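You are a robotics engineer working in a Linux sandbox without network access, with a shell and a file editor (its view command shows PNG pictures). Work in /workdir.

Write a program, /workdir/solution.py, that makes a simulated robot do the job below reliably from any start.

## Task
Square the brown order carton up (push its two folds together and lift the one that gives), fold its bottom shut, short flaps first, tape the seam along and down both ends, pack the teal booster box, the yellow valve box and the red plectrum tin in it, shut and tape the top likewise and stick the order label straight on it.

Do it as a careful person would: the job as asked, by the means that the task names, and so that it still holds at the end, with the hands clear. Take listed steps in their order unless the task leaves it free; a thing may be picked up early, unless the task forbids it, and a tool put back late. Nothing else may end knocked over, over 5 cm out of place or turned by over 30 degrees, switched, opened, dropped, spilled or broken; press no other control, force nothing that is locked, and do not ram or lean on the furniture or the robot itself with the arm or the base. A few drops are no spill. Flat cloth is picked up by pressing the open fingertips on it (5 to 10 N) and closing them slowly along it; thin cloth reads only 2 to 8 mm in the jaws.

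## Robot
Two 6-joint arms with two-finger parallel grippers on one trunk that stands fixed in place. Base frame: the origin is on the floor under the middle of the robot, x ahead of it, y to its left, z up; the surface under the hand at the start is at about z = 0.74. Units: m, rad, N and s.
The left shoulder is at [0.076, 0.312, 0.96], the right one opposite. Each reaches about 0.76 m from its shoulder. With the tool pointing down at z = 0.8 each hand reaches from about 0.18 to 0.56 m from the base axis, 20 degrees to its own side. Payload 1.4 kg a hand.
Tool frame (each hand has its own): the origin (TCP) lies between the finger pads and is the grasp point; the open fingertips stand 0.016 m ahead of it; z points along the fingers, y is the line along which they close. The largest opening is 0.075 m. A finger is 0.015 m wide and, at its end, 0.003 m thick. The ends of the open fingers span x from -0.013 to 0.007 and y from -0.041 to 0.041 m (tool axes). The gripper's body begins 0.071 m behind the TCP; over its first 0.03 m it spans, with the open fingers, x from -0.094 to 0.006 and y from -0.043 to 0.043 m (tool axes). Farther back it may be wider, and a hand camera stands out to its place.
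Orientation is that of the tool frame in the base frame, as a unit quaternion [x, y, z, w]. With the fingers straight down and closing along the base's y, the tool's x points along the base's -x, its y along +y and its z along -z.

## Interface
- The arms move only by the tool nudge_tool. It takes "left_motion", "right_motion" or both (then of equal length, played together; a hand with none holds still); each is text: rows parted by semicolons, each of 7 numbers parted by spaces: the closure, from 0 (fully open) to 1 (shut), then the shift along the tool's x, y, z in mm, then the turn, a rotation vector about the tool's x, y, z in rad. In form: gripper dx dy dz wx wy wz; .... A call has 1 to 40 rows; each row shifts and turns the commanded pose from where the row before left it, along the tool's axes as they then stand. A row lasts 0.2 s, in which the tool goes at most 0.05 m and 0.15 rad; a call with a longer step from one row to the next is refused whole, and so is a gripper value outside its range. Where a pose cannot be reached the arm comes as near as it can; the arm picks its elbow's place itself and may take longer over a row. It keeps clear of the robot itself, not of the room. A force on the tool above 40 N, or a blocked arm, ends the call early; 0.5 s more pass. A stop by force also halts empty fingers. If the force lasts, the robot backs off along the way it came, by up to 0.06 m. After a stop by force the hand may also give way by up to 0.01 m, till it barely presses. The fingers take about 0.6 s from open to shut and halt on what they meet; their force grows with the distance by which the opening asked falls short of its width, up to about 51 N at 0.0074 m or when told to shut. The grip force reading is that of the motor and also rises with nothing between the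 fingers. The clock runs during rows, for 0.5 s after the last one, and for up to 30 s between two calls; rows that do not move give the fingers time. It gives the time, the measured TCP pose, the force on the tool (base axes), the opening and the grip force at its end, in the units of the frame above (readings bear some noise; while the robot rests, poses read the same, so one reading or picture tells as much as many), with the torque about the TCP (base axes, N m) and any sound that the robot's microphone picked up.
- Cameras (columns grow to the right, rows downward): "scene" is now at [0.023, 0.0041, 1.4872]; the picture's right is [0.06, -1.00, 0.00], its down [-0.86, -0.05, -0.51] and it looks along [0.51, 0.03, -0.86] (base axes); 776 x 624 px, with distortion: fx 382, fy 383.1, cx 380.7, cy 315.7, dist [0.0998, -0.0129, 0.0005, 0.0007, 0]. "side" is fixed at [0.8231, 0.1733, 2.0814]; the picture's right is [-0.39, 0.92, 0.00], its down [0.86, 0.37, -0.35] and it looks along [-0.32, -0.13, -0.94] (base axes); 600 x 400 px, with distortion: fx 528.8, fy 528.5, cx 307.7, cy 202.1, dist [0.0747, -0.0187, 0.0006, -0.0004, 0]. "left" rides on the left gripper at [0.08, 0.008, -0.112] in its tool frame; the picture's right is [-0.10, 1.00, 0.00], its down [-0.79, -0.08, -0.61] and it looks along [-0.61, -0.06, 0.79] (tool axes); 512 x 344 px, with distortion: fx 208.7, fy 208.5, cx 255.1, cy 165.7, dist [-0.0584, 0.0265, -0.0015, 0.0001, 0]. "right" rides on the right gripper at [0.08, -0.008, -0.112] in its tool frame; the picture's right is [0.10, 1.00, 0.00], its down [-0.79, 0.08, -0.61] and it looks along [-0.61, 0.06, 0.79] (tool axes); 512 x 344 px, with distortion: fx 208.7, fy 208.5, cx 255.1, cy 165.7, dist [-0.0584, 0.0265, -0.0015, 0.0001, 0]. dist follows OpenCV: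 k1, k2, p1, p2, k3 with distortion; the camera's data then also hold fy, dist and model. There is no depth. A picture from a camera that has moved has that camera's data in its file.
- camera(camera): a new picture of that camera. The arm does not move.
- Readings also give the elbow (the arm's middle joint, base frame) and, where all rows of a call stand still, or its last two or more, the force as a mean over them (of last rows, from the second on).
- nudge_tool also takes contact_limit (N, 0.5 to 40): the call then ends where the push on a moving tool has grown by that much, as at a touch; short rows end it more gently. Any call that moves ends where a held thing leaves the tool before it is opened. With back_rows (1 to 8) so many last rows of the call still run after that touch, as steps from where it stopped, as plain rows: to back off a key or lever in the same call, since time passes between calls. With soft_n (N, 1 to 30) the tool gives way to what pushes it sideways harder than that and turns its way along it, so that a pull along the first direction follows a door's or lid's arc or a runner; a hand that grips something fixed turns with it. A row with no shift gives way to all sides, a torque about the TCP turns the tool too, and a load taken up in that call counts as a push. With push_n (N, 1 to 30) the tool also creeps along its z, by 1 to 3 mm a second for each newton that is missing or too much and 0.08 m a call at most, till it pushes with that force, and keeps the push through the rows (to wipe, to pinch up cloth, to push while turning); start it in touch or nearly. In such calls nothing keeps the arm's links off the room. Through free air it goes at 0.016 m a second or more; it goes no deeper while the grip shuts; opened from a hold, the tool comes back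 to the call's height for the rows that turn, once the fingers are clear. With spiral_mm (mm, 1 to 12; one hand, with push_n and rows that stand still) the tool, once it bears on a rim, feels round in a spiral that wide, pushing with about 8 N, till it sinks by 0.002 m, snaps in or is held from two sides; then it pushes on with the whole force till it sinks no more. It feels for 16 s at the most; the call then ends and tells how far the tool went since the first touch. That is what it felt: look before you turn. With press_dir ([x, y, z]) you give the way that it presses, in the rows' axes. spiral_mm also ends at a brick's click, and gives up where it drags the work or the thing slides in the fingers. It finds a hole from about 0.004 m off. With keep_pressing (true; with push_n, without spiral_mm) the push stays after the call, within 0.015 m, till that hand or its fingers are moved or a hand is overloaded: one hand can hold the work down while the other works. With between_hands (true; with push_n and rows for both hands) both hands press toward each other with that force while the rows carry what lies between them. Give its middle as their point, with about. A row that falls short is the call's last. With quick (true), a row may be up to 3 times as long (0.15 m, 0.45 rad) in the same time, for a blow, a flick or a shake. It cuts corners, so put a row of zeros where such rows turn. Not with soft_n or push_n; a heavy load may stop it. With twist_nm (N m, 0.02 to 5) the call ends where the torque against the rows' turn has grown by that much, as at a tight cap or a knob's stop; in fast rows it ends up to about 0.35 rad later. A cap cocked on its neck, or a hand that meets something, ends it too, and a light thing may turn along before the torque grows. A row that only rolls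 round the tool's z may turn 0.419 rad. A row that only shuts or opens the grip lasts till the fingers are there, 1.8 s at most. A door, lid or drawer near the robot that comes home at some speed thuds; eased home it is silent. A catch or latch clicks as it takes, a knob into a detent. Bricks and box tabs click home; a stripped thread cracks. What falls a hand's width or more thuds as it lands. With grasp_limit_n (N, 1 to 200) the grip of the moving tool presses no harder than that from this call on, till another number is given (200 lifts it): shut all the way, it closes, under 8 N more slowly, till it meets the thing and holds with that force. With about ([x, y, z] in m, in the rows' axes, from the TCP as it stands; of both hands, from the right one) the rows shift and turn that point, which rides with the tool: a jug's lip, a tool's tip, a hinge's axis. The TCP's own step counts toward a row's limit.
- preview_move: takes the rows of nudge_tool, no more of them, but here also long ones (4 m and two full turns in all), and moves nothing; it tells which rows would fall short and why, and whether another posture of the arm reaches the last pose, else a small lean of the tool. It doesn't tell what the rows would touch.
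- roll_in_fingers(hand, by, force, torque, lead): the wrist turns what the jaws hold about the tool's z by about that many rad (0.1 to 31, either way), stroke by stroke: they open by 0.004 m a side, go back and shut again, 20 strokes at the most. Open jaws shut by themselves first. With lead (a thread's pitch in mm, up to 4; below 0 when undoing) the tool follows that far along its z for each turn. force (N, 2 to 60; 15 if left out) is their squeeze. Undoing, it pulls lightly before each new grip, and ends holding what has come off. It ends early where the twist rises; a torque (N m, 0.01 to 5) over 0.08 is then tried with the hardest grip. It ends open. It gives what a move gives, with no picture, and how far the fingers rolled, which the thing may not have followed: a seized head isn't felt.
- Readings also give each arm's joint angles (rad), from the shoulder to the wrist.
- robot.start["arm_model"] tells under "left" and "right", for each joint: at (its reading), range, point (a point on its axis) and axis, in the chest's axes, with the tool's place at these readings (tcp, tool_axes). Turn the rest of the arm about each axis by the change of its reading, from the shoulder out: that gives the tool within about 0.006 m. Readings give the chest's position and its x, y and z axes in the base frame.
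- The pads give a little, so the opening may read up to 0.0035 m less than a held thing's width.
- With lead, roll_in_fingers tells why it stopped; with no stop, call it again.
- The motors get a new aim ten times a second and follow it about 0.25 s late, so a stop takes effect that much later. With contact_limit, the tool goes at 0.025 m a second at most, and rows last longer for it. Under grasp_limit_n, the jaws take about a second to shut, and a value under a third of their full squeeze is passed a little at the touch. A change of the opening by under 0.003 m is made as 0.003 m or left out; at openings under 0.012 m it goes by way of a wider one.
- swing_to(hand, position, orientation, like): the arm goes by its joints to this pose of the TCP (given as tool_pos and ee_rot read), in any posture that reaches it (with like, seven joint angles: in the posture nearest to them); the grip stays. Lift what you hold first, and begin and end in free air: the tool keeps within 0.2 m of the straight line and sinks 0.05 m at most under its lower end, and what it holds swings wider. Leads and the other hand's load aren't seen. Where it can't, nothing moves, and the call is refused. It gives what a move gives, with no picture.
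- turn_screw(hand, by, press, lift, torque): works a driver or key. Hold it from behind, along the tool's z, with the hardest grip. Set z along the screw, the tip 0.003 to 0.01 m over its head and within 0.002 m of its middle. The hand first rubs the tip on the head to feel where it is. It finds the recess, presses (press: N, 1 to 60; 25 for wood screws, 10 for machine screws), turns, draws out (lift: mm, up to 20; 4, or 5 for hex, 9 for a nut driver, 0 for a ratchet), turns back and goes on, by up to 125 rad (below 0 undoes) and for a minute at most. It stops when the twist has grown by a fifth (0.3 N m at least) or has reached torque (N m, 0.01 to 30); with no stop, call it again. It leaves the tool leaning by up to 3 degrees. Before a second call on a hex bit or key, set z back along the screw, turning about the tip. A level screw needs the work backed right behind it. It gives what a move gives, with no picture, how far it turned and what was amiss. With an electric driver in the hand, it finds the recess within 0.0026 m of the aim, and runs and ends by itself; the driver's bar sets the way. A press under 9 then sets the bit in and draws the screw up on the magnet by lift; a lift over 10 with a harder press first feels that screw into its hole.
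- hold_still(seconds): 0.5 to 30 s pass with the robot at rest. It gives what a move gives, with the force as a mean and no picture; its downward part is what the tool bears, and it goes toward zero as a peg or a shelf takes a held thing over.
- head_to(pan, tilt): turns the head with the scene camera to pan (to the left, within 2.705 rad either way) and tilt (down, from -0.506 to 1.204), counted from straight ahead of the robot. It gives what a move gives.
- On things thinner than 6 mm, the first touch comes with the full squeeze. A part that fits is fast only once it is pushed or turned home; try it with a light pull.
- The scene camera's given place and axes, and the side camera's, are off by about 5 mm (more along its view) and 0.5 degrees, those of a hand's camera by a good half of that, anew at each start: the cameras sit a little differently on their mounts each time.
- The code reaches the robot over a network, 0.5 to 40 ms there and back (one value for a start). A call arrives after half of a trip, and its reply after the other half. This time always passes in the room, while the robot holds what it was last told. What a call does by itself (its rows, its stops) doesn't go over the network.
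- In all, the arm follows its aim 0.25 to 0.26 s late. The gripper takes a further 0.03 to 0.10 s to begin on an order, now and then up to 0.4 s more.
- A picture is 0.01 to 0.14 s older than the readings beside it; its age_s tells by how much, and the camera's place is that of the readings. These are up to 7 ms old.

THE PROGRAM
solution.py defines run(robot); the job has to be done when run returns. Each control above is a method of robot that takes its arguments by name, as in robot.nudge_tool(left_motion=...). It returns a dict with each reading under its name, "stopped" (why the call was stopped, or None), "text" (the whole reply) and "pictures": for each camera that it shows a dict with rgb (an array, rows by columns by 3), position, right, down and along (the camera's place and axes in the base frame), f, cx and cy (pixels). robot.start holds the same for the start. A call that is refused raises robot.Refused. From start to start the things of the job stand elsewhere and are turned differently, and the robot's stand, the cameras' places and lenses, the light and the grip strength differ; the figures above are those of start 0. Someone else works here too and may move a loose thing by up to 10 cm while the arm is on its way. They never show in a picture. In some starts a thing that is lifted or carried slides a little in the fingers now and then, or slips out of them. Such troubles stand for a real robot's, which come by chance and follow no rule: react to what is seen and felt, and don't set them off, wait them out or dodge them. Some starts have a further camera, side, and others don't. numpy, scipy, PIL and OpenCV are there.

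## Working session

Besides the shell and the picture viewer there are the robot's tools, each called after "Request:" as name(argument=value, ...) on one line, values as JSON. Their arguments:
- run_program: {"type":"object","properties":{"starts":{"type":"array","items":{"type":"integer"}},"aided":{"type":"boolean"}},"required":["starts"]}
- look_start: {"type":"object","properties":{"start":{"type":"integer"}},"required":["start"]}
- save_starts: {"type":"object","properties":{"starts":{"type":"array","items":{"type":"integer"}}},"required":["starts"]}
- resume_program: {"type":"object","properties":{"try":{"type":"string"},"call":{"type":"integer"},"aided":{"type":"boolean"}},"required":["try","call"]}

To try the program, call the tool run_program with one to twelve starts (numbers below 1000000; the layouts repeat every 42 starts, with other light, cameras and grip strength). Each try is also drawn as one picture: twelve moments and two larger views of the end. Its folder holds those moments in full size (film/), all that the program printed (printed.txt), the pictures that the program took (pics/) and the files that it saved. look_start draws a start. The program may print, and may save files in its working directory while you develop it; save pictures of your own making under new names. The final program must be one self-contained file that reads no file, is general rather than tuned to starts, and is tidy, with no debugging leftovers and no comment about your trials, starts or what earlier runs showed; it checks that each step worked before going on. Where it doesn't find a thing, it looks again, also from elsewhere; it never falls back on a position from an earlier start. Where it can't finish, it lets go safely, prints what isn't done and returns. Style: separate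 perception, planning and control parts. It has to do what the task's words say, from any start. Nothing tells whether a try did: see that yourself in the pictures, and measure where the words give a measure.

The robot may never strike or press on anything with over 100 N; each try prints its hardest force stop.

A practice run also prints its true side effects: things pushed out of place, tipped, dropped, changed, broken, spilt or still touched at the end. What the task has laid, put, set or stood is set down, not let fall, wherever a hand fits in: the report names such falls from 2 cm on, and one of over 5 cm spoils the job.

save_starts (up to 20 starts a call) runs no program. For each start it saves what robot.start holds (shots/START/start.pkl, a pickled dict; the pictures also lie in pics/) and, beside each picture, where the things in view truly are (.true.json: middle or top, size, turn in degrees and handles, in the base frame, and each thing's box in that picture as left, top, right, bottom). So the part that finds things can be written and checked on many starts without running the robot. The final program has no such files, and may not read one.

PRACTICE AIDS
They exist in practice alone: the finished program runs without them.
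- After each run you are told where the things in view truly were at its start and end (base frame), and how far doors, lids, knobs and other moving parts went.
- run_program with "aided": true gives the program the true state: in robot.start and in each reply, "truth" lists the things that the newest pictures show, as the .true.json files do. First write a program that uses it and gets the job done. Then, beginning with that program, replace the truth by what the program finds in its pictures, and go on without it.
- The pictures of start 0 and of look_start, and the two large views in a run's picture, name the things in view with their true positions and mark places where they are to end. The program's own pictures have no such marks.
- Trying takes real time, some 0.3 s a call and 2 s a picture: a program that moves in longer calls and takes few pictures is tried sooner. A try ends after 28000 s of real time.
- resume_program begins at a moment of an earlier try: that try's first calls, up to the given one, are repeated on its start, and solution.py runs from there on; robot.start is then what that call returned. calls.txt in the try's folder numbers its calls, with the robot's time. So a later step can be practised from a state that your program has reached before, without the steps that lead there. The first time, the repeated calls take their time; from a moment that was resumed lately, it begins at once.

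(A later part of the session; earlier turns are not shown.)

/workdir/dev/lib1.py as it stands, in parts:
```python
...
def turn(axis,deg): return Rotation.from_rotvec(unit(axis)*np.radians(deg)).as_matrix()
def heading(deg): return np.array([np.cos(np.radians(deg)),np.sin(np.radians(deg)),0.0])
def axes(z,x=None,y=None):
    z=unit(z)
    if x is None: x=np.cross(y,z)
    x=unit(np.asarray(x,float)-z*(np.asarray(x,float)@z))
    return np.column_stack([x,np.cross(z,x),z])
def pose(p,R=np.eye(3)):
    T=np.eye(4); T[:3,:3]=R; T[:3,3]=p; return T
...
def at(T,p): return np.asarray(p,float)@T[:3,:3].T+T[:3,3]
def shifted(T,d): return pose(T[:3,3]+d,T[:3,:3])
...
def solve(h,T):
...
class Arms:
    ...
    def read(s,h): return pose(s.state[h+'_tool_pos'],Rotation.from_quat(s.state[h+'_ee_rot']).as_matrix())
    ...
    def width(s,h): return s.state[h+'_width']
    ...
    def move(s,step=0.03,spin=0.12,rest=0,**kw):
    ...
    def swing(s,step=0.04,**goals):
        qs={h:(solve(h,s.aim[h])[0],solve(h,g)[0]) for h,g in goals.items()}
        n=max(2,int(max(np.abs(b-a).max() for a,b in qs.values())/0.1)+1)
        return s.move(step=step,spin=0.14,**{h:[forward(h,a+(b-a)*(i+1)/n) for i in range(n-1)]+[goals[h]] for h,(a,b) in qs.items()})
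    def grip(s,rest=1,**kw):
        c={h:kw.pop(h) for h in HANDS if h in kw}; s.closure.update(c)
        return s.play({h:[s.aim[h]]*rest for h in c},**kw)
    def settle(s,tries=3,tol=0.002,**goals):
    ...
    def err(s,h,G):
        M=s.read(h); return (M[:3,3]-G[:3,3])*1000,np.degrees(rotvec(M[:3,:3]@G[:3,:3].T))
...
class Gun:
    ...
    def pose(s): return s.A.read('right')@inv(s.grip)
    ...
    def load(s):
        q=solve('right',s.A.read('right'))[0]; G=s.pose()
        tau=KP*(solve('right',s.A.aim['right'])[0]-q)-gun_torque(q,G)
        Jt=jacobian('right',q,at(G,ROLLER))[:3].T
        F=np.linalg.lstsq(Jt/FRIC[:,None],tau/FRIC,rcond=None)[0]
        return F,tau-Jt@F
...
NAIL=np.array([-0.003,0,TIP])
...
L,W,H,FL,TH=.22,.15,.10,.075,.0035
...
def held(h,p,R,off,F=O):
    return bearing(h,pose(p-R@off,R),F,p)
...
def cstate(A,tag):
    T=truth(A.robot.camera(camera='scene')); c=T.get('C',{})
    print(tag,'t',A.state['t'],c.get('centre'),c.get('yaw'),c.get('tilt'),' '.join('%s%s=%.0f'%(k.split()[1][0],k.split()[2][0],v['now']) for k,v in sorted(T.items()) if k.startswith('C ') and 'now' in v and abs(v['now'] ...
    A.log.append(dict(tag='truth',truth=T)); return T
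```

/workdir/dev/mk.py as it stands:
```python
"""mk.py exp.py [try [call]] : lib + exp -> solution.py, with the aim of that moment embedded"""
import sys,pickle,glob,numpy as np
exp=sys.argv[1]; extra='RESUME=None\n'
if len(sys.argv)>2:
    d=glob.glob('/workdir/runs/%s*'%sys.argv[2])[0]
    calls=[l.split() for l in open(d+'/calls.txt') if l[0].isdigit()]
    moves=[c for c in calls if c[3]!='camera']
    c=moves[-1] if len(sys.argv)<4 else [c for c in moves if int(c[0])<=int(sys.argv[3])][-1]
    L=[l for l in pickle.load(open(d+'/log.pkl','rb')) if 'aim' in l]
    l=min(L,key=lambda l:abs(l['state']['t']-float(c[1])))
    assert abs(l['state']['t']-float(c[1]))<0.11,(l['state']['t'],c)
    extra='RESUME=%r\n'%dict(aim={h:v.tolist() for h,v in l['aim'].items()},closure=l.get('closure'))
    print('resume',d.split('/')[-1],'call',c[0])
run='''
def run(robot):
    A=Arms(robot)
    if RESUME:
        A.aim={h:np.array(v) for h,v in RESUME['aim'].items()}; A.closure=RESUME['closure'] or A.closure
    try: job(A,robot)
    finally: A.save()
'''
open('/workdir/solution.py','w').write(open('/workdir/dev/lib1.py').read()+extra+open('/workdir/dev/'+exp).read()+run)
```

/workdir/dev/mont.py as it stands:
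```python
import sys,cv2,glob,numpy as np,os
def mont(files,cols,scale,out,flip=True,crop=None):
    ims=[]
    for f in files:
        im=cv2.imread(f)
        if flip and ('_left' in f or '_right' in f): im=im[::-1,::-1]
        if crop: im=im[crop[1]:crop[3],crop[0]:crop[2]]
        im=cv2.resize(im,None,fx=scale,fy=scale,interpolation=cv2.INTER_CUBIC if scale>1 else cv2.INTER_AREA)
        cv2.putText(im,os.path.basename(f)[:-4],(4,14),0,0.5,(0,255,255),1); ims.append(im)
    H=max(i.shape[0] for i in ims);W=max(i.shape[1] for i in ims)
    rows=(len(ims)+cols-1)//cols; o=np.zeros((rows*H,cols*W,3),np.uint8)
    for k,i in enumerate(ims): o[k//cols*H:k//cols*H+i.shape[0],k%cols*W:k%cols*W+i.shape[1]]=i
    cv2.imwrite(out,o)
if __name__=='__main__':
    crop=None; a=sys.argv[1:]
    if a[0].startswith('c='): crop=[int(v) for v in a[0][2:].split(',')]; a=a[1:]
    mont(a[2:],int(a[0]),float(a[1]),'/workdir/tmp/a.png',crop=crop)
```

View /workdir/tmp/a.png

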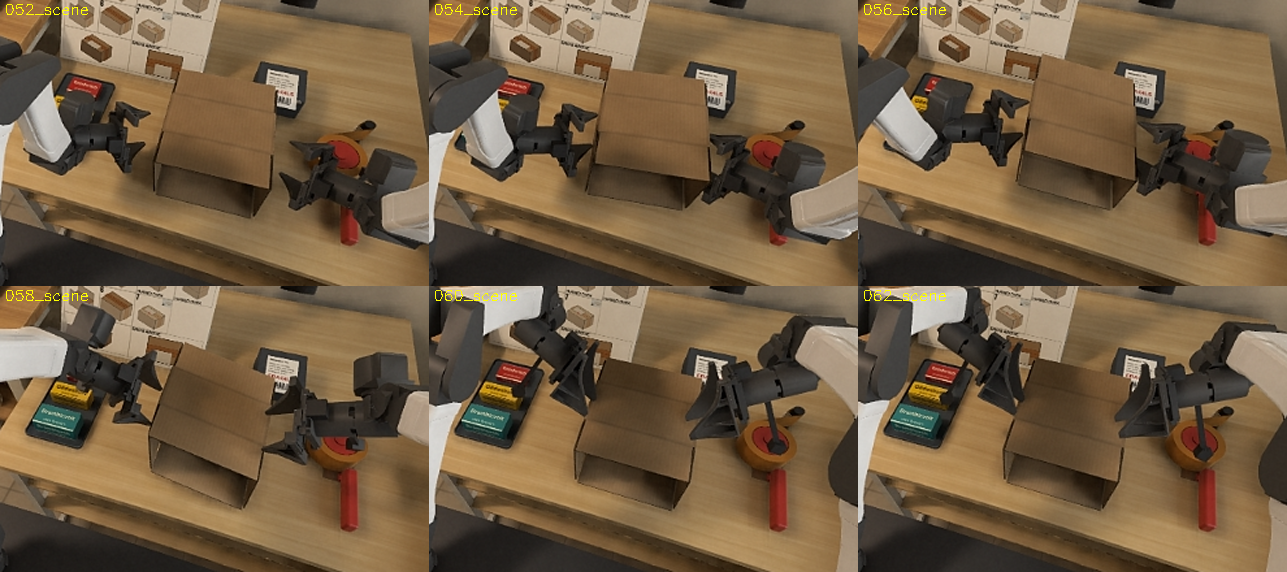

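```bash
cd /workdir
cat runs/029_start8/calls.txt | tr '\n' ';'; timeout 500 python3 dev/s1.py 2>&1 | grep right
cat > dev/s3.py <<'E'
exec(open('/workdir/dev/lib1.py').read())
def flap_grip(phi,psi,sg):
    d=-Y*np.cos(np.radians(phi))-Z*np.sin(np.radians(phi)); n=np.cross(d,X)
    return pose(np.array([0,-H/2,W/2+TH/2])+0.052*d,axes(turn(n,psi)@-d,y=sg*n))
for x0,y0,yaw in ((.465,-.02,-90),(.35,0,-90),(.53,-.05,-90),(.35,0,-115),(.4,0,-70),(.5,.05,-115)):
  for x1,y1 in ((.36,0),(.42,0),(.45,.05),(.42,-.08)):
    best=[]
    for psi in (0,10,20,30,40,50):
      for sg in (1,-1):
        B0=pose([x0,y0,.8185],turn(Z,yaw)); m=[]
        for s in np.linspace(0,1,9):
            R=turn(Z,yaw+(-180-yaw)*s)@turn(X,-90*s); p=np.array([x0+(x1-x0)*s,y0+(y1-y0)*s,.74+np.abs(R[2])@[.114,.125,.0785]+(.015 if s else 0)])
            m.append(solve('right',pose(p,R)@flap_grip(-30+10*s,psi,sg))[1])
        best.append((round(min(m),2),psi,sg))
    print(x0,y0,yaw,x1,y1,[(float(a),b,c) for a,b,c in sorted(best)[-3:]])
E
python3 dev/s3.py
```

```text
1 2.4 s nudge_tool;2 3.5 s nudge_tool;3 4.2 s nudge_tool;4 5.0 s nudge_tool;5 6.1 s nudge_tool;6 7.4 s nudge_tool;7 8.8 s nudge_tool;8 10.1 s nudge_tool;9 10.1 s camera;10 11.5 s nudge_tool;11 11.5 s camera;12 13.2 s nudge_tool;13 13.2 s camera;14 14.6 s nudge_tool;15 14.6 s camera;16 16.0 s nudge_tool;17 16.0 s camera;18 17.2 s nudge_tool;19 17.2 s camera;20 18.6 s nudge_tool;21 18.6 s camera;22 19.9 s nudge_tool;23 19.9 s camera;24 21.3 s nudge_tool;25 21.3 s camera;26 22.9 s nudge_tool;27 24.0 s nudge_tool;28 25.1 s nudge_tool;29 26.2 s nudge_tool;30 28.4 s nudge_tool;31 28.4 s camera;32 29.6 s nudge_tool;33 32.2 s nudge_tool;34 32.2 s camera;35 34.9 s nudge_tool;36 34.9 s camera;37 44.5 s hold_still;38 47.8 s nudge_tool;39 47.8 s camera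;40 49.3 s nudge_tool;41 49.4 s camera;42 54.3 s nudge_tool;43 55.7 s nudge_tool;44 55.7 s camera;45 57.6 s nudge_tool;46 57.6 s camera;47 59.0 s nudge_tool;48 59.0 s camera;49 62.2 s nudge_tool;50 62.2 s camera;51 65.1 s nudge_tool;52 65.2 s camera;53 66.7 s nudge_tool;54 66.7 s camera;55 68.5 s nudge_tool;56 68.5 s camera;right False 0
right False 20 az180:0.12@(0.52,-0.16)n6 az195:0.16@(0.50,0.04)n22 az210:0.16@(0.40,0.14)n21
right False 35 az180:0.15@(0.52,-0.20)n3 az195:0.19@(0.52,-0.02)n28 az210:0.19@(0.42,0.12)n26
right False 50 az180:0.07@(0.52,-0.20)n0 az195:0.20@(0.52,-0.10)n25 az210:0.20@(0.46,0.02)n30 az240:0.16@(0.30,0.12)n2
right True 0 az60:0.10@(0.42,-0.20)n3 az90:0.21@(0.52,-0.20)n85 az105:0.24@(0.52,-0.20)n103 az120:0.26@(0.52,-0.14)n107 az135:0.28@(0.52,-0.04)n81 az150:0.29@(0.50,0.14)n54 az165:0.26@(0.48,0.14)n27 az180:0.14@(0.52,0.14)n5 az195:0.08@(0.52,0.14)n1
right True 30 az105:0.17@(0.52,-0.20)n33 az120:0.20@(0.52,-0.20)n98 az135:0.24@(0.52,-0.20)n162 az150:0.27@(0.52,-0.16)n211 az165:0.28@(0.52,-0.00)n163 az180:0.29@(0.44,0.14)n108 az195:0.28@(0.30,0.14)n51 az210:0.17@(0.46,0.06)n13
right True 50 az120:0.18@(0.52,-0.20)n15 az135:0.20@(0.52,-0.20)n66 az150:0.23@(0.52,-0.20)n141 az165:0.26@(0.52,-0.14)n179 az180:0.28@(0.52,-0.02)n137 az195:0.29@(0.44,0.08)n92 az210:0.26@(0.30,0.14)n46
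0.465 -0.02 -90 0.36 0 [(0.38, 30, -1), (0.38, 50, -1), (0.44, 40, -1)]
0.465 -0.02 -90 0.42 0 [(0.22, 30, -1), (0.38, 50, -1), (0.44, 40, -1)]
0.465 -0.02 -90 0.45 0.05 [(-0.0, 30, -1), (0.33, 40, -1), (0.38, 50, -1)]
0.465 -0.02 -90 0.42 -0.08 [(0.38, 50, -1), (0.4, 30, -1), (0.44, 40, -1)]
0.35 0 -90 0.36 0 [(0.2, 50, -1), (0.32, 40, -1), (0.46, 30, -1)]
0.35 0 -90 0.42 0 [(0.2, 50, -1), (0.32, 40, -1), (0.38, 30, -1)]
0.35 0 -90 0.45 0.05 [(0.16, 30, -1), (0.2, 50, -1), (0.32, 40, -1)]
0.35 0 -90 0.42 -0.08 [(0.23, 20, -1), (0.32, 40, -1), (0.46, 30, -1)]
0.53 -0.05 -90 0.36 0 [(0.32, 30, -1), (0.52, 50, -1), (0.55, 40, -1)]
0.53 -0.05 -90 0.42 0 [(0.14, 30, -1), (0.47, 40, -1), (0.52, 50, -1)]
0.53 -0.05 -90 0.45 0.05 [(-0.08, 30, -1), (0.26, 40, -1), (0.52, 50, -1)]
0.53 -0.05 -90 0.42 -0.08 [(0.32, 30, -1), (0.52, 50, -1), (0.55, 40, -1)]
0.35 0 -115 0.36 0 [(0.38, 30, -1), (0.58, 40, -1), (0.6, 50, -1)]
0.35 0 -115 0.42 0 [(0.33, 30, -1), (0.58, 40, -1), (0.6, 50, -1)]
0.35 0 -115 0.45 0.05 [(0.12, 30, -1), (0.44, 40, -1), (0.6, 50, -1)]
0.35 0 -115 0.42 -0.08 [(0.47, 30, -1), (0.58, 40, -1), (0.6, 50, -1)]
0.4 0 -70 0.36 0 [(0.22, 50, -1), (0.23, 40, -1), (0.27, 30, -1)]
0.4 0 -70 0.42 0 [(0.22, 50, -1), (0.23, 40, -1), (0.27, 30, -1)]
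0.4 0 -70 0.45 0.05 [(0.09, 30, -1), (0.22, 50, -1), (0.23, 40, -1)]
0.4 0 -70 0.42 -0.08 [(0.22, 50, -1), (0.23, 40, -1), (0.27, 30, -1)]
0.5 0.05 -115 0.36 0 [(0.04, 30, -1), (0.37, 40, -1), (0.72, 50, -1)]
0.5 0.05 -115 0.42 0 [(-0.08, 30, -1), (0.26, 40, -1), (0.61, 50, -1)]
0.5 0.05 -115 0.45 0.05 [(-0.27, 30, -1), (0.07, 40, -1), (0.42, 50, -1)]
0.5 0.05 -115 0.42 -0.08 [(0.11, 30, -1), (0.45, 40, -1), (0.79, 50, -1)]
```

```bash
cd /workdir; cat >> dev/lib1.py <<'E'
def flap_grip(phi,psi,sg=-1,d0=0.052):
    d=-Y*np.cos(np.radians(phi))-Z*np.sin(np.radians(phi)); n=np.cross(d,X)
    return pose(np.array([0,-H/2,W/2+TH/2])+d0*d,axes(turn(n,psi)@-d,y=sg*n))
E
cat > dev/e14.py <<'E'
def job(A,robot):
    state=lambda tag: cstate(A,tag)
    x0,y0,yaw=.465,-.022,-88; x1,y1=.45,-.02
    def B(s,lift):
        R=turn(Z,yaw+(-180-yaw)*s)@turn(X,-90*s)
        return pose([x0+(x1-x0)*s,y0+(y1-y0)*s,.74+np.abs(R[2])@[.114,.125,.0785]+lift],R)
    G=B(0,0)@flap_grip(-30,40); G[2,3]-=0.012; v=B(0,0)[:3,1]
    A.closure['right']=0
    A.move(right=shifted(A.aim['right'],0.05*Z))
    A.swing(right=shifted(G,-0.07*v+0.06*Z)); A.move(right=[shifted(G,-0.06*v),G],step=0.015); A.settle(right=G); state('ready'); robot.camera(camera='right')
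    A.closure['right']=1
    A.move(right=B(0,0)@flap_grip(-30,40),step=0.004,rest=2); state('pinch'); print(A.width('right'))
    for a in (0,1):
        A.move(right=[B(s,0.02)@flap_grip(-30+12*s,40) for s in np.linspace(0.1,0.5,5)+a*0.5],step=0.02,spin=0.08); state('turn')
    G=B(1,0)@flap_grip(-18,40)
    A.move(right=G,step=0.008); state('down'); print(A.err('right',G))
    A.grip(right=0.3); state('open')
    A.move(right=shifted(G,0.07*Z-0.03*Y),step=0.015); state('free')
E
python3 dev/mk.py e14.py 029 40
```

```text
resume 029_start8 call 40
```

Request:
resume_program(try="029_start8", call=40, aided=true)

```text
start 8: the program ran to its end; ended at 73 s after 20 calls; force stops 0; side effects: none; picture: runs/030_start8/film.png
truly, at the start (base frame, m): brown order carton middle [0.465, 0.09, 0.742], turned -90.0 degrees; teal booster box middle [0.403, 0.35, 0.765], turned -90.0 degrees; brown order carton inside top [0.42, 0.09, 0.818], turned -90.0 degrees; yellow valve box middle [0.486, 0.35, 0.764], turned -90.0 degrees; red plectrum tin middle [0.568, 0.35, 0.755], turned -90.0 degrees; order label middle [0.669, -0.15, 0.815], turned -90.0 degrees; brown order carton back bottom flap middle [0.376, -0.06, 0.751], turned to 0.0 degrees (shut 90.0, open 0.0); brown order carton front bottom flap middle [0.376, 0.09, 0.742], turned to 0.0 degrees (shut 90.0, open 0.0); brown order carton left bottom flap middle [0.38, 0.125, 0.748], turned to 0.0 degrees (shut 90.0, open 0.0); brown order carton back wall middle [0.465, -0.06, 0.751], turned to 178.0 degrees (shut 90.0, open 0.0); order tray middle [0.485, 0.35, 0.746], turned -90.0 degrees; brown order carton left wall middle [0.465, 0.125, 0.748], turned to 2.0 degrees (shut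 90.0, open 0.0); brown order carton back top flap middle [0.554, -0.06, 0.751], turned to 0.0 degrees (shut 90.0, open 0.0); brown order carton left top flap middle [0.55, 0.125, 0.748], turned to 0.0 degrees (shut 90.0, open 0.0); brown order carton front top flap middle [0.554, 0.09, 0.742], turned to 0.0 degrees (shut 90.0, open 0.0); red tape gun middle [0.496, -0.3, 0.769], turned 0.0 degrees
truly, at the end (base frame, m): brown order carton middle [0.465, 0.054, 0.866], turned -179.0 degrees; teal booster box middle [0.403, 0.35, 0.765], turned -90.0 degrees; brown order carton inside top [0.467, -0.023, 0.911], turned -179.0 degrees; yellow valve box middle [0.486, 0.35, 0.764], turned -90.0 degrees; red plectrum tin middle [0.568, 0.35, 0.755], turned -90.0 degrees; order label middle [0.669, -0.15, 0.815], turned -90.0 degrees; brown order carton back bottom flap middle [0.459, -0.106, 0.955], turned to -9.1 degrees (shut 90.0, open 0.0); brown order carton back wall middle [0.458, -0.1, 0.866], turned to 94.0 degrees (shut 90.0, open 0.0); brown order carton right bottom flap middle [0.35, -0.025, 0.951], turned to -0.0 degrees (shut 90.0, open 0.0); brown order carton left bottom flap middle [0.574, -0.021, 0.951], turned to -0.0 degrees (shut 90.0, open 0.0); brown order carton front bottom flap middle [0.465, 0.054, 0.955], turned to 0.1 degrees (shut 90.0, open 0.0); brown order carton right wall middle [0.35, -0.025, 0.866], turned to 86.0 degrees (shut 90.0, open 0.0); order tray middle [0.485, 0.35, 0.746], turned -90.0 degrees; brown order carton left wall middle [0.574, -0.021, 0.866], turned to 86.0 degrees (shut 90.0, open 0.0); brown order carton back top flap middle [0.458, -0.099, 0.778], turned to 0.3 degrees (shut 90.0, open 0.0); brown order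 carton right top flap middle [0.35, -0.025, 0.782], turned to -0.0 degrees (shut 90.0, open 0.0)
truly, parts that move: brown order carton back bottom flap turns from 90 (shut) to 0 (open) degrees: 0 at the start, -23 to 0 on the way, -9.1 at the end; brown order carton front bottom flap turns from 90 (shut) to 0 (open) degrees: 0 at the start, 0 to 0.1 on the way, 0.1 at the end; brown order carton left bottom flap turns from 90 (shut) to 0 (open) degrees: 0 at the start, 0 to 0 on the way, -0 at the end; brown order carton back wall turns from 90 (shut) to 0 (open) degrees: 178 at the start, 45 to 178 on the way, 94 at the end; brown order carton left wall turns from 90 (shut) to 0 (open) degrees: 2 at the start, 2 to 135 on the way, 86 at the end; brown order carton back top flap turns from 90 (shut) to 0 (open) degrees: 0 at the start, 0 to 0.3 on the way, 0.3 at the end; brown order carton left top flap turns from 90 (shut) to 0 (open) degrees: 0 at the start, 0 to 5.7 on the way, 1.2 at the end; brown order carton front top flap turns from 90 (shut) to 0 (open) degrees: 0 at the start, 0 to 0 on the way, 0 at the end
  ! out of reach right -0.055 [0.132 0.848 0.647 1.591 0.962 0.098]
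ready t 59.9 [0.465, -0.022, 0.742] -88.0 0 lw=92 F [0.7, -1.0, -0.2] [-0.1, 0.0, -4.5]
pinch t 61.3 [0.463, -0.018, 0.745] -89.0 4 bb=-23 lw=92 F [-1.0, -0.7, -2.0] [0.5, 0.7, 1.1]
0.0027
turn t 64.9 [0.404, 0.042, 0.859] -135.0 58 bb=-10 lw=86 F [-0.9, -0.6, -1.2] [-5.8, -4.8, -3.7]
turn t 68.6 [0.457, 0.055, 0.882] -180.0 94 bb=-12 lw=86 F [-1.4, 0.0, -1.4] [3.5, 2.3, 3.7]
down t 69.8 [0.468, 0.059, 0.88] -180.0 94 bb=-13 lw=86 F [-0.3, -0.1, -1.9] [0.0, 1.3, 4.9]
(array([1.5  , 3.019, 3.245]), array([ 0.226, -1.255,  0.56 ]))
open t 71.4 [0.465, 0.055, 0.866] -179.0 90 bb=-9 lw=86 F [0.2, -0.1, -1.9] [1.2, 0.3, 0.0]
free t 73.1 [0.465, 0.054, 0.866] -179.0 90 bb=-9 lw=86 F [-0.8, -0.1, -2.2] [-0.1, 0.9, -4.2]
```

```bash
cd /workdir
cat > dev/e15.py <<'E'
def job(A,robot):
    state=lambda tag: cstate(A,tag)
    x0,y0,yaw=.465,-.022,-88; x1,y1=.44,-.01; az=-203
    def B(s,lift):
        R=turn(Z,yaw+(az-yaw)*s)@turn(X,-90*s)
        return pose([x0+(x1-x0)*s,y0+(y1-y0)*s,.74+np.abs(R[2])@[.114,.125,.0785]+lift],R)
    G=B(0,0)@flap_grip(-30,45); G[2,3]-=0.012; v=B(0,0)[:3,1]
    A.closure['right']=0
    A.move(right=shifted(A.aim['right'],0.05*Z))
    A.swing(right=shifted(G,-0.07*v+0.06*Z)); A.move(right=[shifted(G,-0.06*v),G],step=0.015)
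    A.closure['right']=1
    A.move(right=B(0,0)@flap_grip(-30,45),step=0.004,rest=2)
    A.move(right=[B(s,0.02)@flap_grip(-30+10*s,45) for s in np.linspace(0.1,1,10)],step=0.025,spin=0.1); state('turn')
    A.move(right=B(1,-0.016)@flap_grip(-20,45),step=0.008); T=state('down')
    t=heading(T['C']['yaw']); C=np.array(T['C']['centre'])+0.0768*np.cross(Z,t); C[2]=0.9165; print(C)
    def press(e,phi,pitch,d=0.05,off=0):
        f=np.radians(phi); along=np.cos(f)*Z-np.sin(f)*e*t; out=np.sin(f)*Z+np.cos(f)*e*t; p=np.radians(pitch)
        return held('left',C+e*0.11*t+d*along+(TH+off)*out-0.01*np.cross(Z,t),axes(-np.cos(p)*t-np.sin(p)*Z,x=t),NAIL,-1.5*out*(off==0))
    A.closure['left']=1
    A.swing(left=shifted(press(1,0,45,off=0.03),0.06*Z)); A.move(left=press(1,0,45,off=0.02))
    A.move(left=[press(1,f,p) for f,p in ((0,45),(25,55),(50,65),(75,70),(100,75))],step=0.015); state('near 100')
    A.move(left=press(1,130,80),step=0.015); state('near 130'); robot.camera(camera='left')
    robot.hold_still(seconds=3)
    A.move(left=press(1,60,70,off=0.03),step=0.02); state('free')
    A.move(left=[shifted(press(-1,30,40,off=0.02),0.07*Z),shifted(press(-1,0,38,off=0.025),0.05*Z),press(-1,0,38,off=0.025,d=0.055)]); state('far ready')
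    A.move(left=[press(-1,f,p) for f,p in ((10,40),(30,45),(50,50),(75,55),(100,58))],step=0.015); state('far 100')
    A.move(left=press(-1,135,60),step=0.015); state('far 135'); robot.camera(camera='left')
    robot.hold_still(seconds=8)
    A.move(left=press(-1,60,50,off=0.03),step=0.02); state('free')
E
python3 dev/mk.py e15.py 029 40
```

```text
resume 029_start8 call 40
```

Request:
resume_program(try="029_start8", call=40, aided=true)

```text
start 8: the program ran to its end; ended at 97 s after 28 calls; force stops 0; side effects: mo carton back bottom is still touched; picture: runs/031_start8/film.png
truly, at the start (base frame, m): brown order carton middle [0.465, 0.09, 0.742], turned -90.0 degrees; teal booster box middle [0.403, 0.35, 0.765], turned -90.0 degrees; brown order carton inside top [0.42, 0.09, 0.818], turned -90.0 degrees; yellow valve box middle [0.486, 0.35, 0.764], turned -90.0 degrees; red plectrum tin middle [0.568, 0.35, 0.755], turned -90.0 degrees; order label middle [0.669, -0.15, 0.815], turned -90.0 degrees; brown order carton back bottom flap middle [0.376, -0.06, 0.751], turned to 0.0 degrees (shut 90.0, open 0.0); brown order carton front bottom flap middle [0.376, 0.09, 0.742], turned to 0.0 degrees (shut 90.0, open 0.0); brown order carton left bottom flap middle [0.38, 0.125, 0.748], turned to 0.0 degrees (shut 90.0, open 0.0); brown order carton back wall middle [0.465, -0.06, 0.751], turned to 178.0 degrees (shut 90.0, open 0.0); order tray middle [0.485, 0.35, 0.746], turned -90.0 degrees; brown order carton left wall middle [0.465, 0.125, 0.748], turned to 2.0 degrees (shut 90.0, open 0.0); brown order carton back top flap middle [0.554, -0.06, 0.751], turned to 0.0 degrees (shut 90.0, open 0.0); brown order carton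 left top flap middle [0.55, 0.125, 0.748], turned to 0.0 degrees (shut 90.0, open 0.0); brown order carton front top flap middle [0.554, 0.09, 0.742], turned to 0.0 degrees (shut 90.0, open 0.0); red tape gun middle [0.496, -0.3, 0.769], turned 0.0 degrees
truly, at the end (base frame, m): brown order carton middle [0.506, 0.055, 0.881], turned 156.0 degrees; teal booster box middle [0.403, 0.35, 0.765], turned -90.0 degrees; brown order carton inside top [0.474, -0.019, 0.918], turned 156.0 degrees; yellow valve box middle [0.486, 0.35, 0.764], turned -90.0 degrees; red plectrum tin middle [0.568, 0.35, 0.755], turned -90.0 degrees; order label middle [0.669, -0.15, 0.815], turned -90.0 degrees; brown order carton back bottom flap middle [0.422, -0.095, 0.952], turned to -16.9 degrees (shut 90.0, open 0.0); brown order carton left bottom flap middle [0.567, -0.064, 0.958], turned to -0.7 degrees (shut 90.0, open 0.0); brown order carton front bottom flap middle [0.503, 0.047, 0.97], turned to 0.2 degrees (shut 90.0, open 0.0); brown order carton back wall middle [0.43, -0.077, 0.866], turned to 96.7 degrees (shut 90.0, open 0.0); brown order carton left wall middle [0.57, -0.056, 0.874], turned to 83.3 degrees (shut 90.0, open 0.0); brown order carton right bottom flap middle [0.364, 0.026, 0.958], turned to 2.6 degrees (shut 90.0, open 0.0); brown order carton right wall middle [0.366, 0.034, 0.874], turned to 83.3 degrees (shut 90.0, open 0.0); brown order carton left top flap middle [0.573, -0.048, 0.789], turned to 0.9 degrees (shut 90.0, open 0.0); brown order carton back top flap middle [0.432, -0.071, 0.778], turned to -3.4 degrees (shut 90.0, open 0.0); brown order carton front top flap middle [0.51, 0.063, 0.793], turned to 1.1 degrees (shut 90.0, open 0.0)
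truly, parts that move: brown order carton back bottom flap turns from 90 (shut) to 0 (open) degrees: 0 at the start, -22.5 to 0 on the way, -16.9 at the end; brown order carton front bottom flap turns from 90 (shut) to 0 (open) degrees: 0 at the start, 0 to 0.2 on the way, 0.2 at the end; brown order carton left bottom flap turns from 90 (shut) to 0 (open) degrees: 0 at the start, -0.7 to 0 on the way, -0.7 at the end; brown order carton back wall turns from 90 (shut) to 0 (open) degrees: 178 at the start, 87.4 to 178 on the way, 96.7 at the end; brown order carton left wall turns from 90 (shut) to 0 (open) degrees: 2 at the start, 2 to 92.6 on the way, 83.3 at the end; brown order carton back top flap turns from 90 (shut) to 0 (open) degrees: 0 at the start, -3.8 to 0 on the way, -3.4 at the end; brown order carton left top flap turns from 90 (shut) to 0 (open) degrees: 0 at the start, 0 to 1.2 on the way, 0.9 at the end; brown order carton front top flap turns from 90 (shut) to 0 (open) degrees: 0 at the start, 0 to 1.2 on the way, 1.1 at the end
  ! out of reach right -0.055 [0.132 0.848 0.647 1.591 0.962 0.098]
turn t 65.9 [0.481, 0.046, 0.883] 158.0 95 bb=-11 lw=85 F [-0.2, -0.2, -2.5] [4.8, 2.5, 2.9]
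down t 67.5 [0.498, 0.056, 0.876] 157.0 94 bb=-18 bt=-3 lw=85 F [-0.7, -0.8, -1.5] [-1.5, 0.0, 9.0]
[ 0.468 -0.015  0.916]
near 100 t 73.9 [0.573, -0.036, 0.872] 157.0 93 bb=-19 bt=-3 lw=38 rb=8 F [-7.4, 5.5, -0.7] [-1.5, 0.0, 8.8]
near 130 t 74.8 [0.572, -0.036, 0.871] 157.0 93 bb=-20 lw=38 rb=16 F [-7.0, 3.9, 5.0] [-0.5, 0.6, 7.6]
free t 79.9 [0.551, 0.012, 0.874] 157.0 93 bb=-19 bt=-4 lw=58 rb=5 F [5.5, -4.5, 2.8] [-1.3, -0.9, 7.8]
  ! out of reach left -0.05 [0.629 1.071 0.244 0.932 1.75  0.142]
far ready t 82.8 [0.535, 0.034, 0.881] 156.0 96 bb=-17 bt=-4 lw=70 rb=4 F [1.3, -2.5, -1.3] [-2.1, -0.8, 6.6]
far 100 t 85.6 [0.504, 0.056, 0.882] 156.0 96 bb=-17 bt=-4 lw=84 rb=3 F [-11.3, 8.6, -3.9] [-1.5, -0.2, 8.0]
far 135 t 86.6 [0.506, 0.055, 0.882] 156.0 96 bb=-17 bt=-3 lw=83 rb=3 F [-11.6, 8.2, -2.6] [-1.2, 0.1, 6.5]
free t 96.7 [0.506, 0.055, 0.881] 156.0 96 bb=-17 bt=-3 lw=83 rb=3 F [-1.3, 0.2, -3.1] [-2.0, -0.3, 8.5]
```

```bash
cd /workdir; ls runs/031_start8/pics | grep png | tr '\n' ' '; python3 dev/mont.py c=270,190,600,440 3 1.3 $(ls runs/031_start8/pics/*_scene.png | head -7 | tail -6); cp tmp/a.png tmp/b.png; python3 - <<'E'
import pickle,numpy as np
exec(open('dev/lib1.py').read())
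for l in pickle.load(open('runs/031_start8/log.pkl','rb')):
    if 'aim' in l:
        s=l['state']; P=pose(s['left_tool_pos'],Rotation.from_quat(s['left_ee_rot']).as_matrix())
        print(s['t'],at(P,NAIL),at(l['aim']['left'],NAIL),P[:3,2])
E
```

```text
058_scene.png 060_scene.png 065_scene.png 067_scene.png 068_left.png 072_scene.png 074_scene.png 076_scene.png 078_scene.png 079_left.png 083_scene.png 50.5 [0.448 0.295 0.932] [0.449 0.295 0.939] [-0.01  -0.499 -0.867]
55.3 [0.448 0.295 0.932] [0.449 0.295 0.939] [-0.008 -0.499 -0.867]
57.8 [0.448 0.295 0.932] [0.449 0.295 0.939] [-0.008 -0.499 -0.867]
59.3 [0.448 0.295 0.932] [0.449 0.295 0.939] [-0.008 -0.499 -0.867]
65.9 [0.449 0.295 0.933] [0.449 0.295 0.939] [-0.006 -0.499 -0.867]
67.5 [0.449 0.295 0.933] [0.449 0.295 0.939] [-0.006 -0.499 -0.867]
70.2 [0.336 0.051 1.024] [0.34  0.051 1.026] [ 0.619 -0.282 -0.733]
71.4 [0.343 0.049 0.968] [0.349 0.047 0.966] [ 0.637 -0.273 -0.721]
73.9 [0.414 0.02  0.918] [0.413 0.021 0.906] [ 0.266 -0.103 -0.958]
74.8 [0.413 0.017 0.91 ] [0.4   0.026 0.882] [ 0.219 -0.101 -0.971]
79.9 [0.398 0.027 0.966] [0.395 0.027 0.971] [ 0.308 -0.138 -0.941]
82.8 [ 0.59  -0.06   0.956] [ 0.599 -0.06   0.971] [ 0.696 -0.3   -0.653]
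85.6 [ 0.525 -0.026  0.911] [ 0.524 -0.027  0.903] [ 0.489 -0.201 -0.849]
86.6 [ 0.54  -0.037  0.889] [ 0.541 -0.034  0.881] [ 0.485 -0.203 -0.851]
96.7 [ 0.547 -0.039  0.949] [ 0.549 -0.038  0.971] [ 0.566 -0.246 -0.787]
```

View /workdir/tmp/b.png

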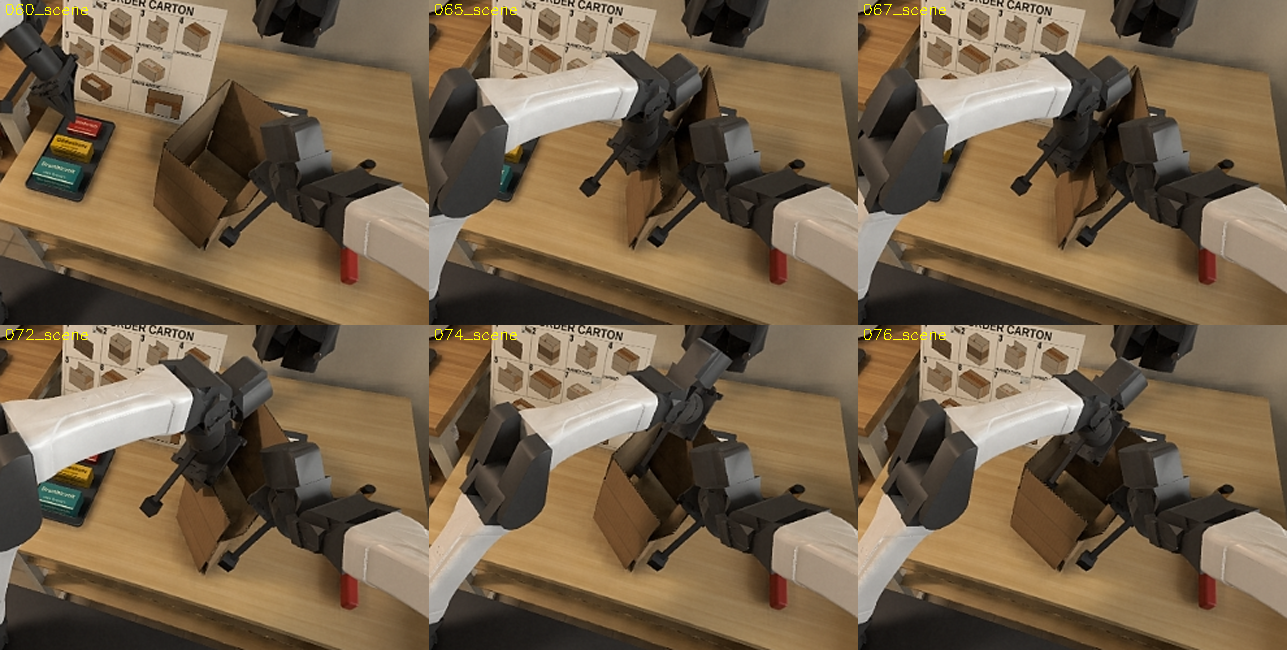

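```bash
cd /workdir
cat > dev/s3.py <<'E'
exec(open('/workdir/dev/lib1.py').read())
for az in (-60,-75,-90,-210,-240,-255,-270):
  out=[]
  for x0,y0,yaw,x1,y1 in ((.465,-.02,-90,.44,0),(.35,0,-90,.36,0),(.53,-.05,-90,.47,0),(.4,0,-110,.4,-.08),(.4,0,-75,.4,.06)):
    best=[]
    for psi in (-40,-20,0,20,30,40,50,60):
      for sg in (1,-1):
       for pe in (-15,0,15):
        m=[]
        for s in np.linspace(0,1,9):
            R=turn(Z,yaw+(az-yaw)*s)@turn(X,-90*s); p=np.array([x0+(x1-x0)*s,y0+(y1-y0)*s,.74+np.abs(R[2])@[.114,.125,.0785]+(.015 if s else 0)])
            m.append(solve('right',pose(p,R)@flap_grip(-30+(pe+30)*s,psi,sg))[1])
        best.append((round(float(min(m)),2),psi,sg,pe))
    out.append(max(best))
  print(az,out)
E
python3 dev/s3.py
```

```text
-60 [(-0.08, 20, 1, 15), (0.38, 30, -1, 15), (-0.28, 20, 1, 15), (0.36, 20, -1, 15), (0.03, 60, -1, 15)]
-75 [(0.31, 60, -1, 15), (0.46, 30, -1, 15), (0.09, 60, -1, 15), (0.56, 40, -1, 15), (0.22, 60, -1, 15)]
-90 [(0.38, 50, -1, 15), (0.46, 30, -1, 15), (0.5, 60, -1, 15), (0.7, 40, -1, 15), (0.25, 40, -1, 15)]
-210 [(0.38, 50, -1, 0), (0.32, 40, -1, 0), (0.52, 60, -1, 0), (0.57, 40, -1, -15), (0.25, 40, -1, -15)]
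-240 [(-0.03, 40, -1, -15), (-0.11, 30, -1, -15), (0.01, 40, -1, -15), (0.05, 40, -1, -15), (-0.21, 30, -1, -15)]
-255 [(-0.27, 30, -1, -15), (-0.48, 30, -1, -15), (-0.36, 40, -1, -15), (-0.27, 30, -1, -15), (-0.42, 20, -1, -15)]
-270 [(-0.6, 20, -1, -15), (-0.63, 0, -1, -15), (-0.55, 30, -1, -15), (-0.53, 20, -1, -15), (-0.67, 20, -1, -15)]
```

```bash
cd /workdir; grep -n "67.5\|65.9" runs/031_start8/calls.txt; cat > dev/e16.py <<'E'
def job(A,robot):
    state=lambda tag: cstate(A,tag)
    G=A.read('right'); A.move(right=G); A.grip(right=0.4); A.move(right=shifted(G,0.07*Z-0.03*Y),step=0.015); T=state('free')
    t=heading(T['C']['yaw']); n=np.cross(Z,t); C=np.array(T['C']['centre'])+0.0768*n; C[2]=0.9165; print(C)
    def press(phi,pl,pr,d=0.055,off=0):
        out={}
        for h,e,p in (('left',1,pl),('right',-1,pr)):
            f=np.radians(phi); along=np.cos(f)*Z-np.sin(f)*e*t; o=np.sin(f)*Z+np.cos(f)*e*t; p=np.radians(p)
            R=axes(-np.cos(p)*t-np.sin(p)*Z,x=t) if e==1 else axes(-np.cos(p)*n-np.sin(p)*Z,x=n)
            out[h]=held(h,C+e*0.11*t+d*along+(TH+off)*o,R,NAIL,-2.5*o*(off==0))
        return out
    def chain(items,**kw): return A.move(left=[i['left'] for i in items],right=[i['right'] for i in items],**kw)
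    A.closure.update(left=1,right=1)
    P=press(0,45,45,off=0.04)
    A.swing(**{h:shifted(g,0.06*Z) for h,g in P.items()}); A.move(**P); A.settle(**P); state('ready')
    chain([press(*a) for a in ((0,45,45),(25,55,50))],step=0.01); state('25')
    chain([press(*a) for a in ((50,60,55),(75,65,58))],step=0.01); state('75')
    chain([press(100,70,60,d=0.045)],step=0.01); state('100')
    chain([press(125,72,62,d=0.04)],step=0.01); state('125'); robot.camera(camera='left'); robot.camera(camera='right')
    robot.hold_still(seconds=8)
    chain([press(90,65,58,off=0.02),press(50,55,50,off=0.05)],step=0.015); state('free')
E
python3 dev/mk.py e16.py 031 48
```

```text
45:45 65.9 s nudge_tool
46:46 65.9 s camera
47:47 67.5 s nudge_tool
48:48 67.5 s camera
resume 031_start8 call 47
```

Request:
resume_program(try="031_start8", call=47, aided=true)

```text
start 8: the program ran to its end; ended at 98 s after 23 calls; force stops 0; side effects: none; picture: runs/032_start8/film.png
truly, at the start (base frame, m): brown order carton middle [0.465, 0.09, 0.742], turned -90.0 degrees; teal booster box middle [0.403, 0.35, 0.765], turned -90.0 degrees; brown order carton inside top [0.42, 0.09, 0.818], turned -90.0 degrees; yellow valve box middle [0.486, 0.35, 0.764], turned -90.0 degrees; red plectrum tin middle [0.568, 0.35, 0.755], turned -90.0 degrees; order label middle [0.669, -0.15, 0.815], turned -90.0 degrees; brown order carton back bottom flap middle [0.376, -0.06, 0.751], turned to 0.0 degrees (shut 90.0, open 0.0); brown order carton front bottom flap middle [0.376, 0.09, 0.742], turned to 0.0 degrees (shut 90.0, open 0.0); brown order carton left bottom flap middle [0.38, 0.125, 0.748], turned to 0.0 degrees (shut 90.0, open 0.0); brown order carton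 back wall middle [0.465, -0.06, 0.751], turned to 178.0 degrees (shut 90.0, open 0.0); order tray middle [0.485, 0.35, 0.746], turned -90.0 degrees; brown order carton left wall middle [0.465, 0.125, 0.748], turned to 2.0 degrees (shut 90.0, open 0.0); brown order carton back top flap middle [0.554, -0.06, 0.751], turned to 0.0 degrees (shut 90.0, open 0.0); brown order carton left top flap middle [0.55, 0.125, 0.748], turned to 0.0 degrees (shut 90.0, open 0.0); brown order carton front top flap middle [0.554, 0.09, 0.742], turned to 0.0 degrees (shut 90.0, open 0.0); red tape gun middle [0.496, -0.3, 0.769], turned 0.0 degrees
truly, at the end (base frame, m): brown order carton middle [0.413, 0.058, 0.866], turned -177.0 degrees; teal booster box middle [0.403, 0.35, 0.765], turned -90.0 degrees; brown order carton inside top [0.418, -0.018, 0.911], turned -177.0 degrees; yellow valve box middle [0.486, 0.35, 0.764], turned -90.0 degrees; red plectrum tin middle [0.568, 0.35, 0.755], turned -90.0 degrees; order label middle [0.669, -0.15, 0.815], turned -90.0 degrees; brown order carton left bottom flap middle [0.496, -0.007, 0.951], turned to 1.2 degrees (shut 90.0, open 0.0); brown order carton front bottom flap middle [0.413, 0.059, 0.955], turned to -1.2 degrees (shut 90.0, open 0.0); brown order carton right bottom flap middle [0.274, -0.019, 0.951], turned to 0.3 degrees (shut 90.0, open 0.0); brown order carton back bottom flap middle [0.358, -0.09, 0.955], turned to -7.9 degrees (shut 90.0, open 0.0); brown order carton left wall middle [0.497, -0.007, 0.866], turned to 65.0 degrees (shut 90.0, open 0.0); brown order carton right wall middle [0.274, -0.019, 0.866], turned to 65.0 degrees (shut 90.0, open 0.0); brown order carton back wall middle [0.358, -0.085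, 0.866], turned to 115.0 degrees (shut 90.0, open 0.0); brown order carton left top flap middle [0.496, -0.007, 0.782], turned to 1.1 degrees (shut 90.0, open 0.0); brown order carton front top flap middle [0.413, 0.057, 0.778], turned to 1.5 degrees (shut 90.0, open 0.0); brown order carton right top flap middle [0.274, -0.019, 0.782], turned to -0.0 degrees (shut 90.0, open 0.0)
truly, parts that move: brown order carton back bottom flap turns from 90 (shut) to 0 (open) degrees: 0 at the start, -22.5 to 0 on the way, -7.9 at the end; brown order carton front bottom flap turns from 90 (shut) to 0 (open) degrees: 0 at the start, -3 to 0.1 on the way, -1.2 at the end; brown order carton left bottom flap turns from 90 (shut) to 0 (open) degrees: 0 at the start, 0 to 6.7 on the way, 1.2 at the end; brown order carton back wall turns from 90 (shut) to 0 (open) degrees: 178 at the start, 87.4 to 178 on the way, 115 at the end; brown order carton left wall turns from 90 (shut) to 0 (open) degrees: 2 at the start, 2 to 92.6 on the way, 65 at the end; brown order carton back top flap turns from 90 (shut) to 0 (open) degrees: 0 at the start, -2.9 to 0.1 on the way, -1 at the end; brown order carton left top flap turns from 90 (shut) to 0 (open) degrees: 0 at the start, 0 to 1.2 on the way, 1.1 at the end; brown order carton front top flap turns from 90 (shut) to 0 (open) degrees: 0 at the start, 0 to 1.5 on the way, 1.5 at the end
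free t 71.9 [0.491, 0.051, 0.866] 159.0 90 bb=-8 lw=85 F [0.1, -0.5, -0.6] [-0.8, 0.7, -2.6]
[ 0.463 -0.021  0.916]
  ! out of reach right -0.275 [ 0.251  1.01   0.244  1.363  0.956 -0.783]
  ! out of reach right -0.192 [ 0.251  1.041  0.244  1.331  0.956 -0.783]
  ! out of reach right -0.236 [ 0.24   1.089  0.244  1.259  0.906 -0.852]
  ! out of reach right -0.301 [ 0.24   1.119  0.244  1.307  0.896 -0.871]
  ! out of reach right -0.312 [ 0.239  1.108  0.244  1.307  0.896 -0.872]
ready t 79.7 [0.491, 0.051, 0.866] 158.0 90 bb=-8 lw=85 F [1.7, -1.2, -0.3] [-0.6, 1.2, 0.4]
  ! out of reach right -0.255 [ 0.248  1.105  0.244  1.308  0.902 -0.854]
25 t 82.6 [0.479, 0.009, 0.866] -178.0 90 bb=-8 fb=-3 lb=7 lw=44 rb=5 F [-6.5, 4.9, 0.1] [12.1, 2.2, 2.3]
75 t 84.4 [0.433, 0.049, 0.866] -174.0 90 bb=-8 lw=54 F [-7.6, 6.0, -3.4] [8.9, 1.4, 9.6]
100 t 85.5 [0.433, 0.049, 0.866] -174.0 90 bb=-8 lw=54 F [-7.3, 4.4, -0.4] [-7.0, -4.9, 8.7]
125 t 86.7 [0.433, 0.049, 0.866] -174.0 90 bb=-8 lw=54 F [3.8, -4.2, 9.7] [-7.1, -2.3, 14.4]
  ! out of reach right -0.017 [ 0.334  0.928  0.45   1.267  1.057 -0.737]
free t 97.8 [0.413, 0.058, 0.866] -177.0 90 bb=-8 lw=65 F [4.0, -2.7, 3.0] [-11.4, -3.0, -4.4]
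```

```bash
cd /workdir; python3 dev/mont.py c=270,170,620,440 3 1.2 $(ls runs/032_start8/pics/*_scene.png | head -3)
```

```text
(no output)
```

View /workdir/tmp/a.png

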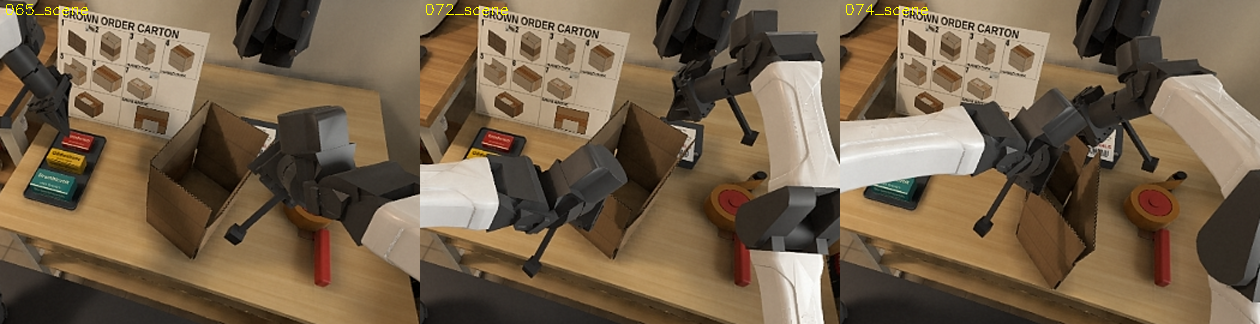

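```bash
cd /workdir
cat > dev/s3.py <<'E'
exec(open('/workdir/dev/lib1.py').read())
for pe in (-10,0,8):
 for az in (-90,-105):
  out=[]
  for x0,y0,yaw,x1,y1 in ((.465,-.02,-90,.36,0),(.465,-.02,-90,.40,0),(.465,-.02,-90,.44,0),(.35,0,-90,.36,0),(.53,-.05,-90,.42,-.05),(.4,0,-110,.4,-.08),(.4,0,-75,.4,.06)):
    best=[]
    for psi in (0,20,30,40,50,60,70):
      for sg in (1,-1):
        m=[]
        for s in np.linspace(0,1,9):
            R=turn(Z,yaw+(az-yaw)*s)@turn(X,-90*s); p=np.array([x0+(x1-x0)*s,y0+(y1-y0)*s,.74+np.abs(R[2])@[.114,.125,.0785]+(.015 if s else 0)])
            m.append(solve('right',pose(p,R)@flap_grip(-30+(pe+30)*s,psi,sg))[1])
        best.append((round(float(min(m)),2),psi))
    out.append(max(best))
  print(pe,az,out)
E
python3 dev/s3.py
```

```text
-10 -90 [(0.36, 70), (0.36, 70), (0.25, 70), (0.2, 50), (0.35, 70), (0.3, 70), (0.25, 70)]
-10 -105 [(0.43, 40), (0.38, 50), (0.36, 70), (0.32, 40), (0.52, 60), (0.52, 50), (0.25, 70)]
0 -90 [(0.4, 40), (0.36, 70), (0.36, 70), (0.32, 40), (0.46, 60), (0.45, 50), (0.25, 70)]
0 -105 [(0.44, 40), (0.42, 40), (0.38, 50), (0.4, 30), (0.53, 70), (0.57, 40), (0.25, 70)]
8 -90 [(0.44, 40), (0.4, 40), (0.36, 70), (0.44, 30), (0.52, 60), (0.58, 40), (0.25, 70)]
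8 -105 [(0.54, 30), (0.44, 40), (0.38, 50), (0.46, 30), (0.55, 40), (0.7, 40), (0.25, 70)]
```

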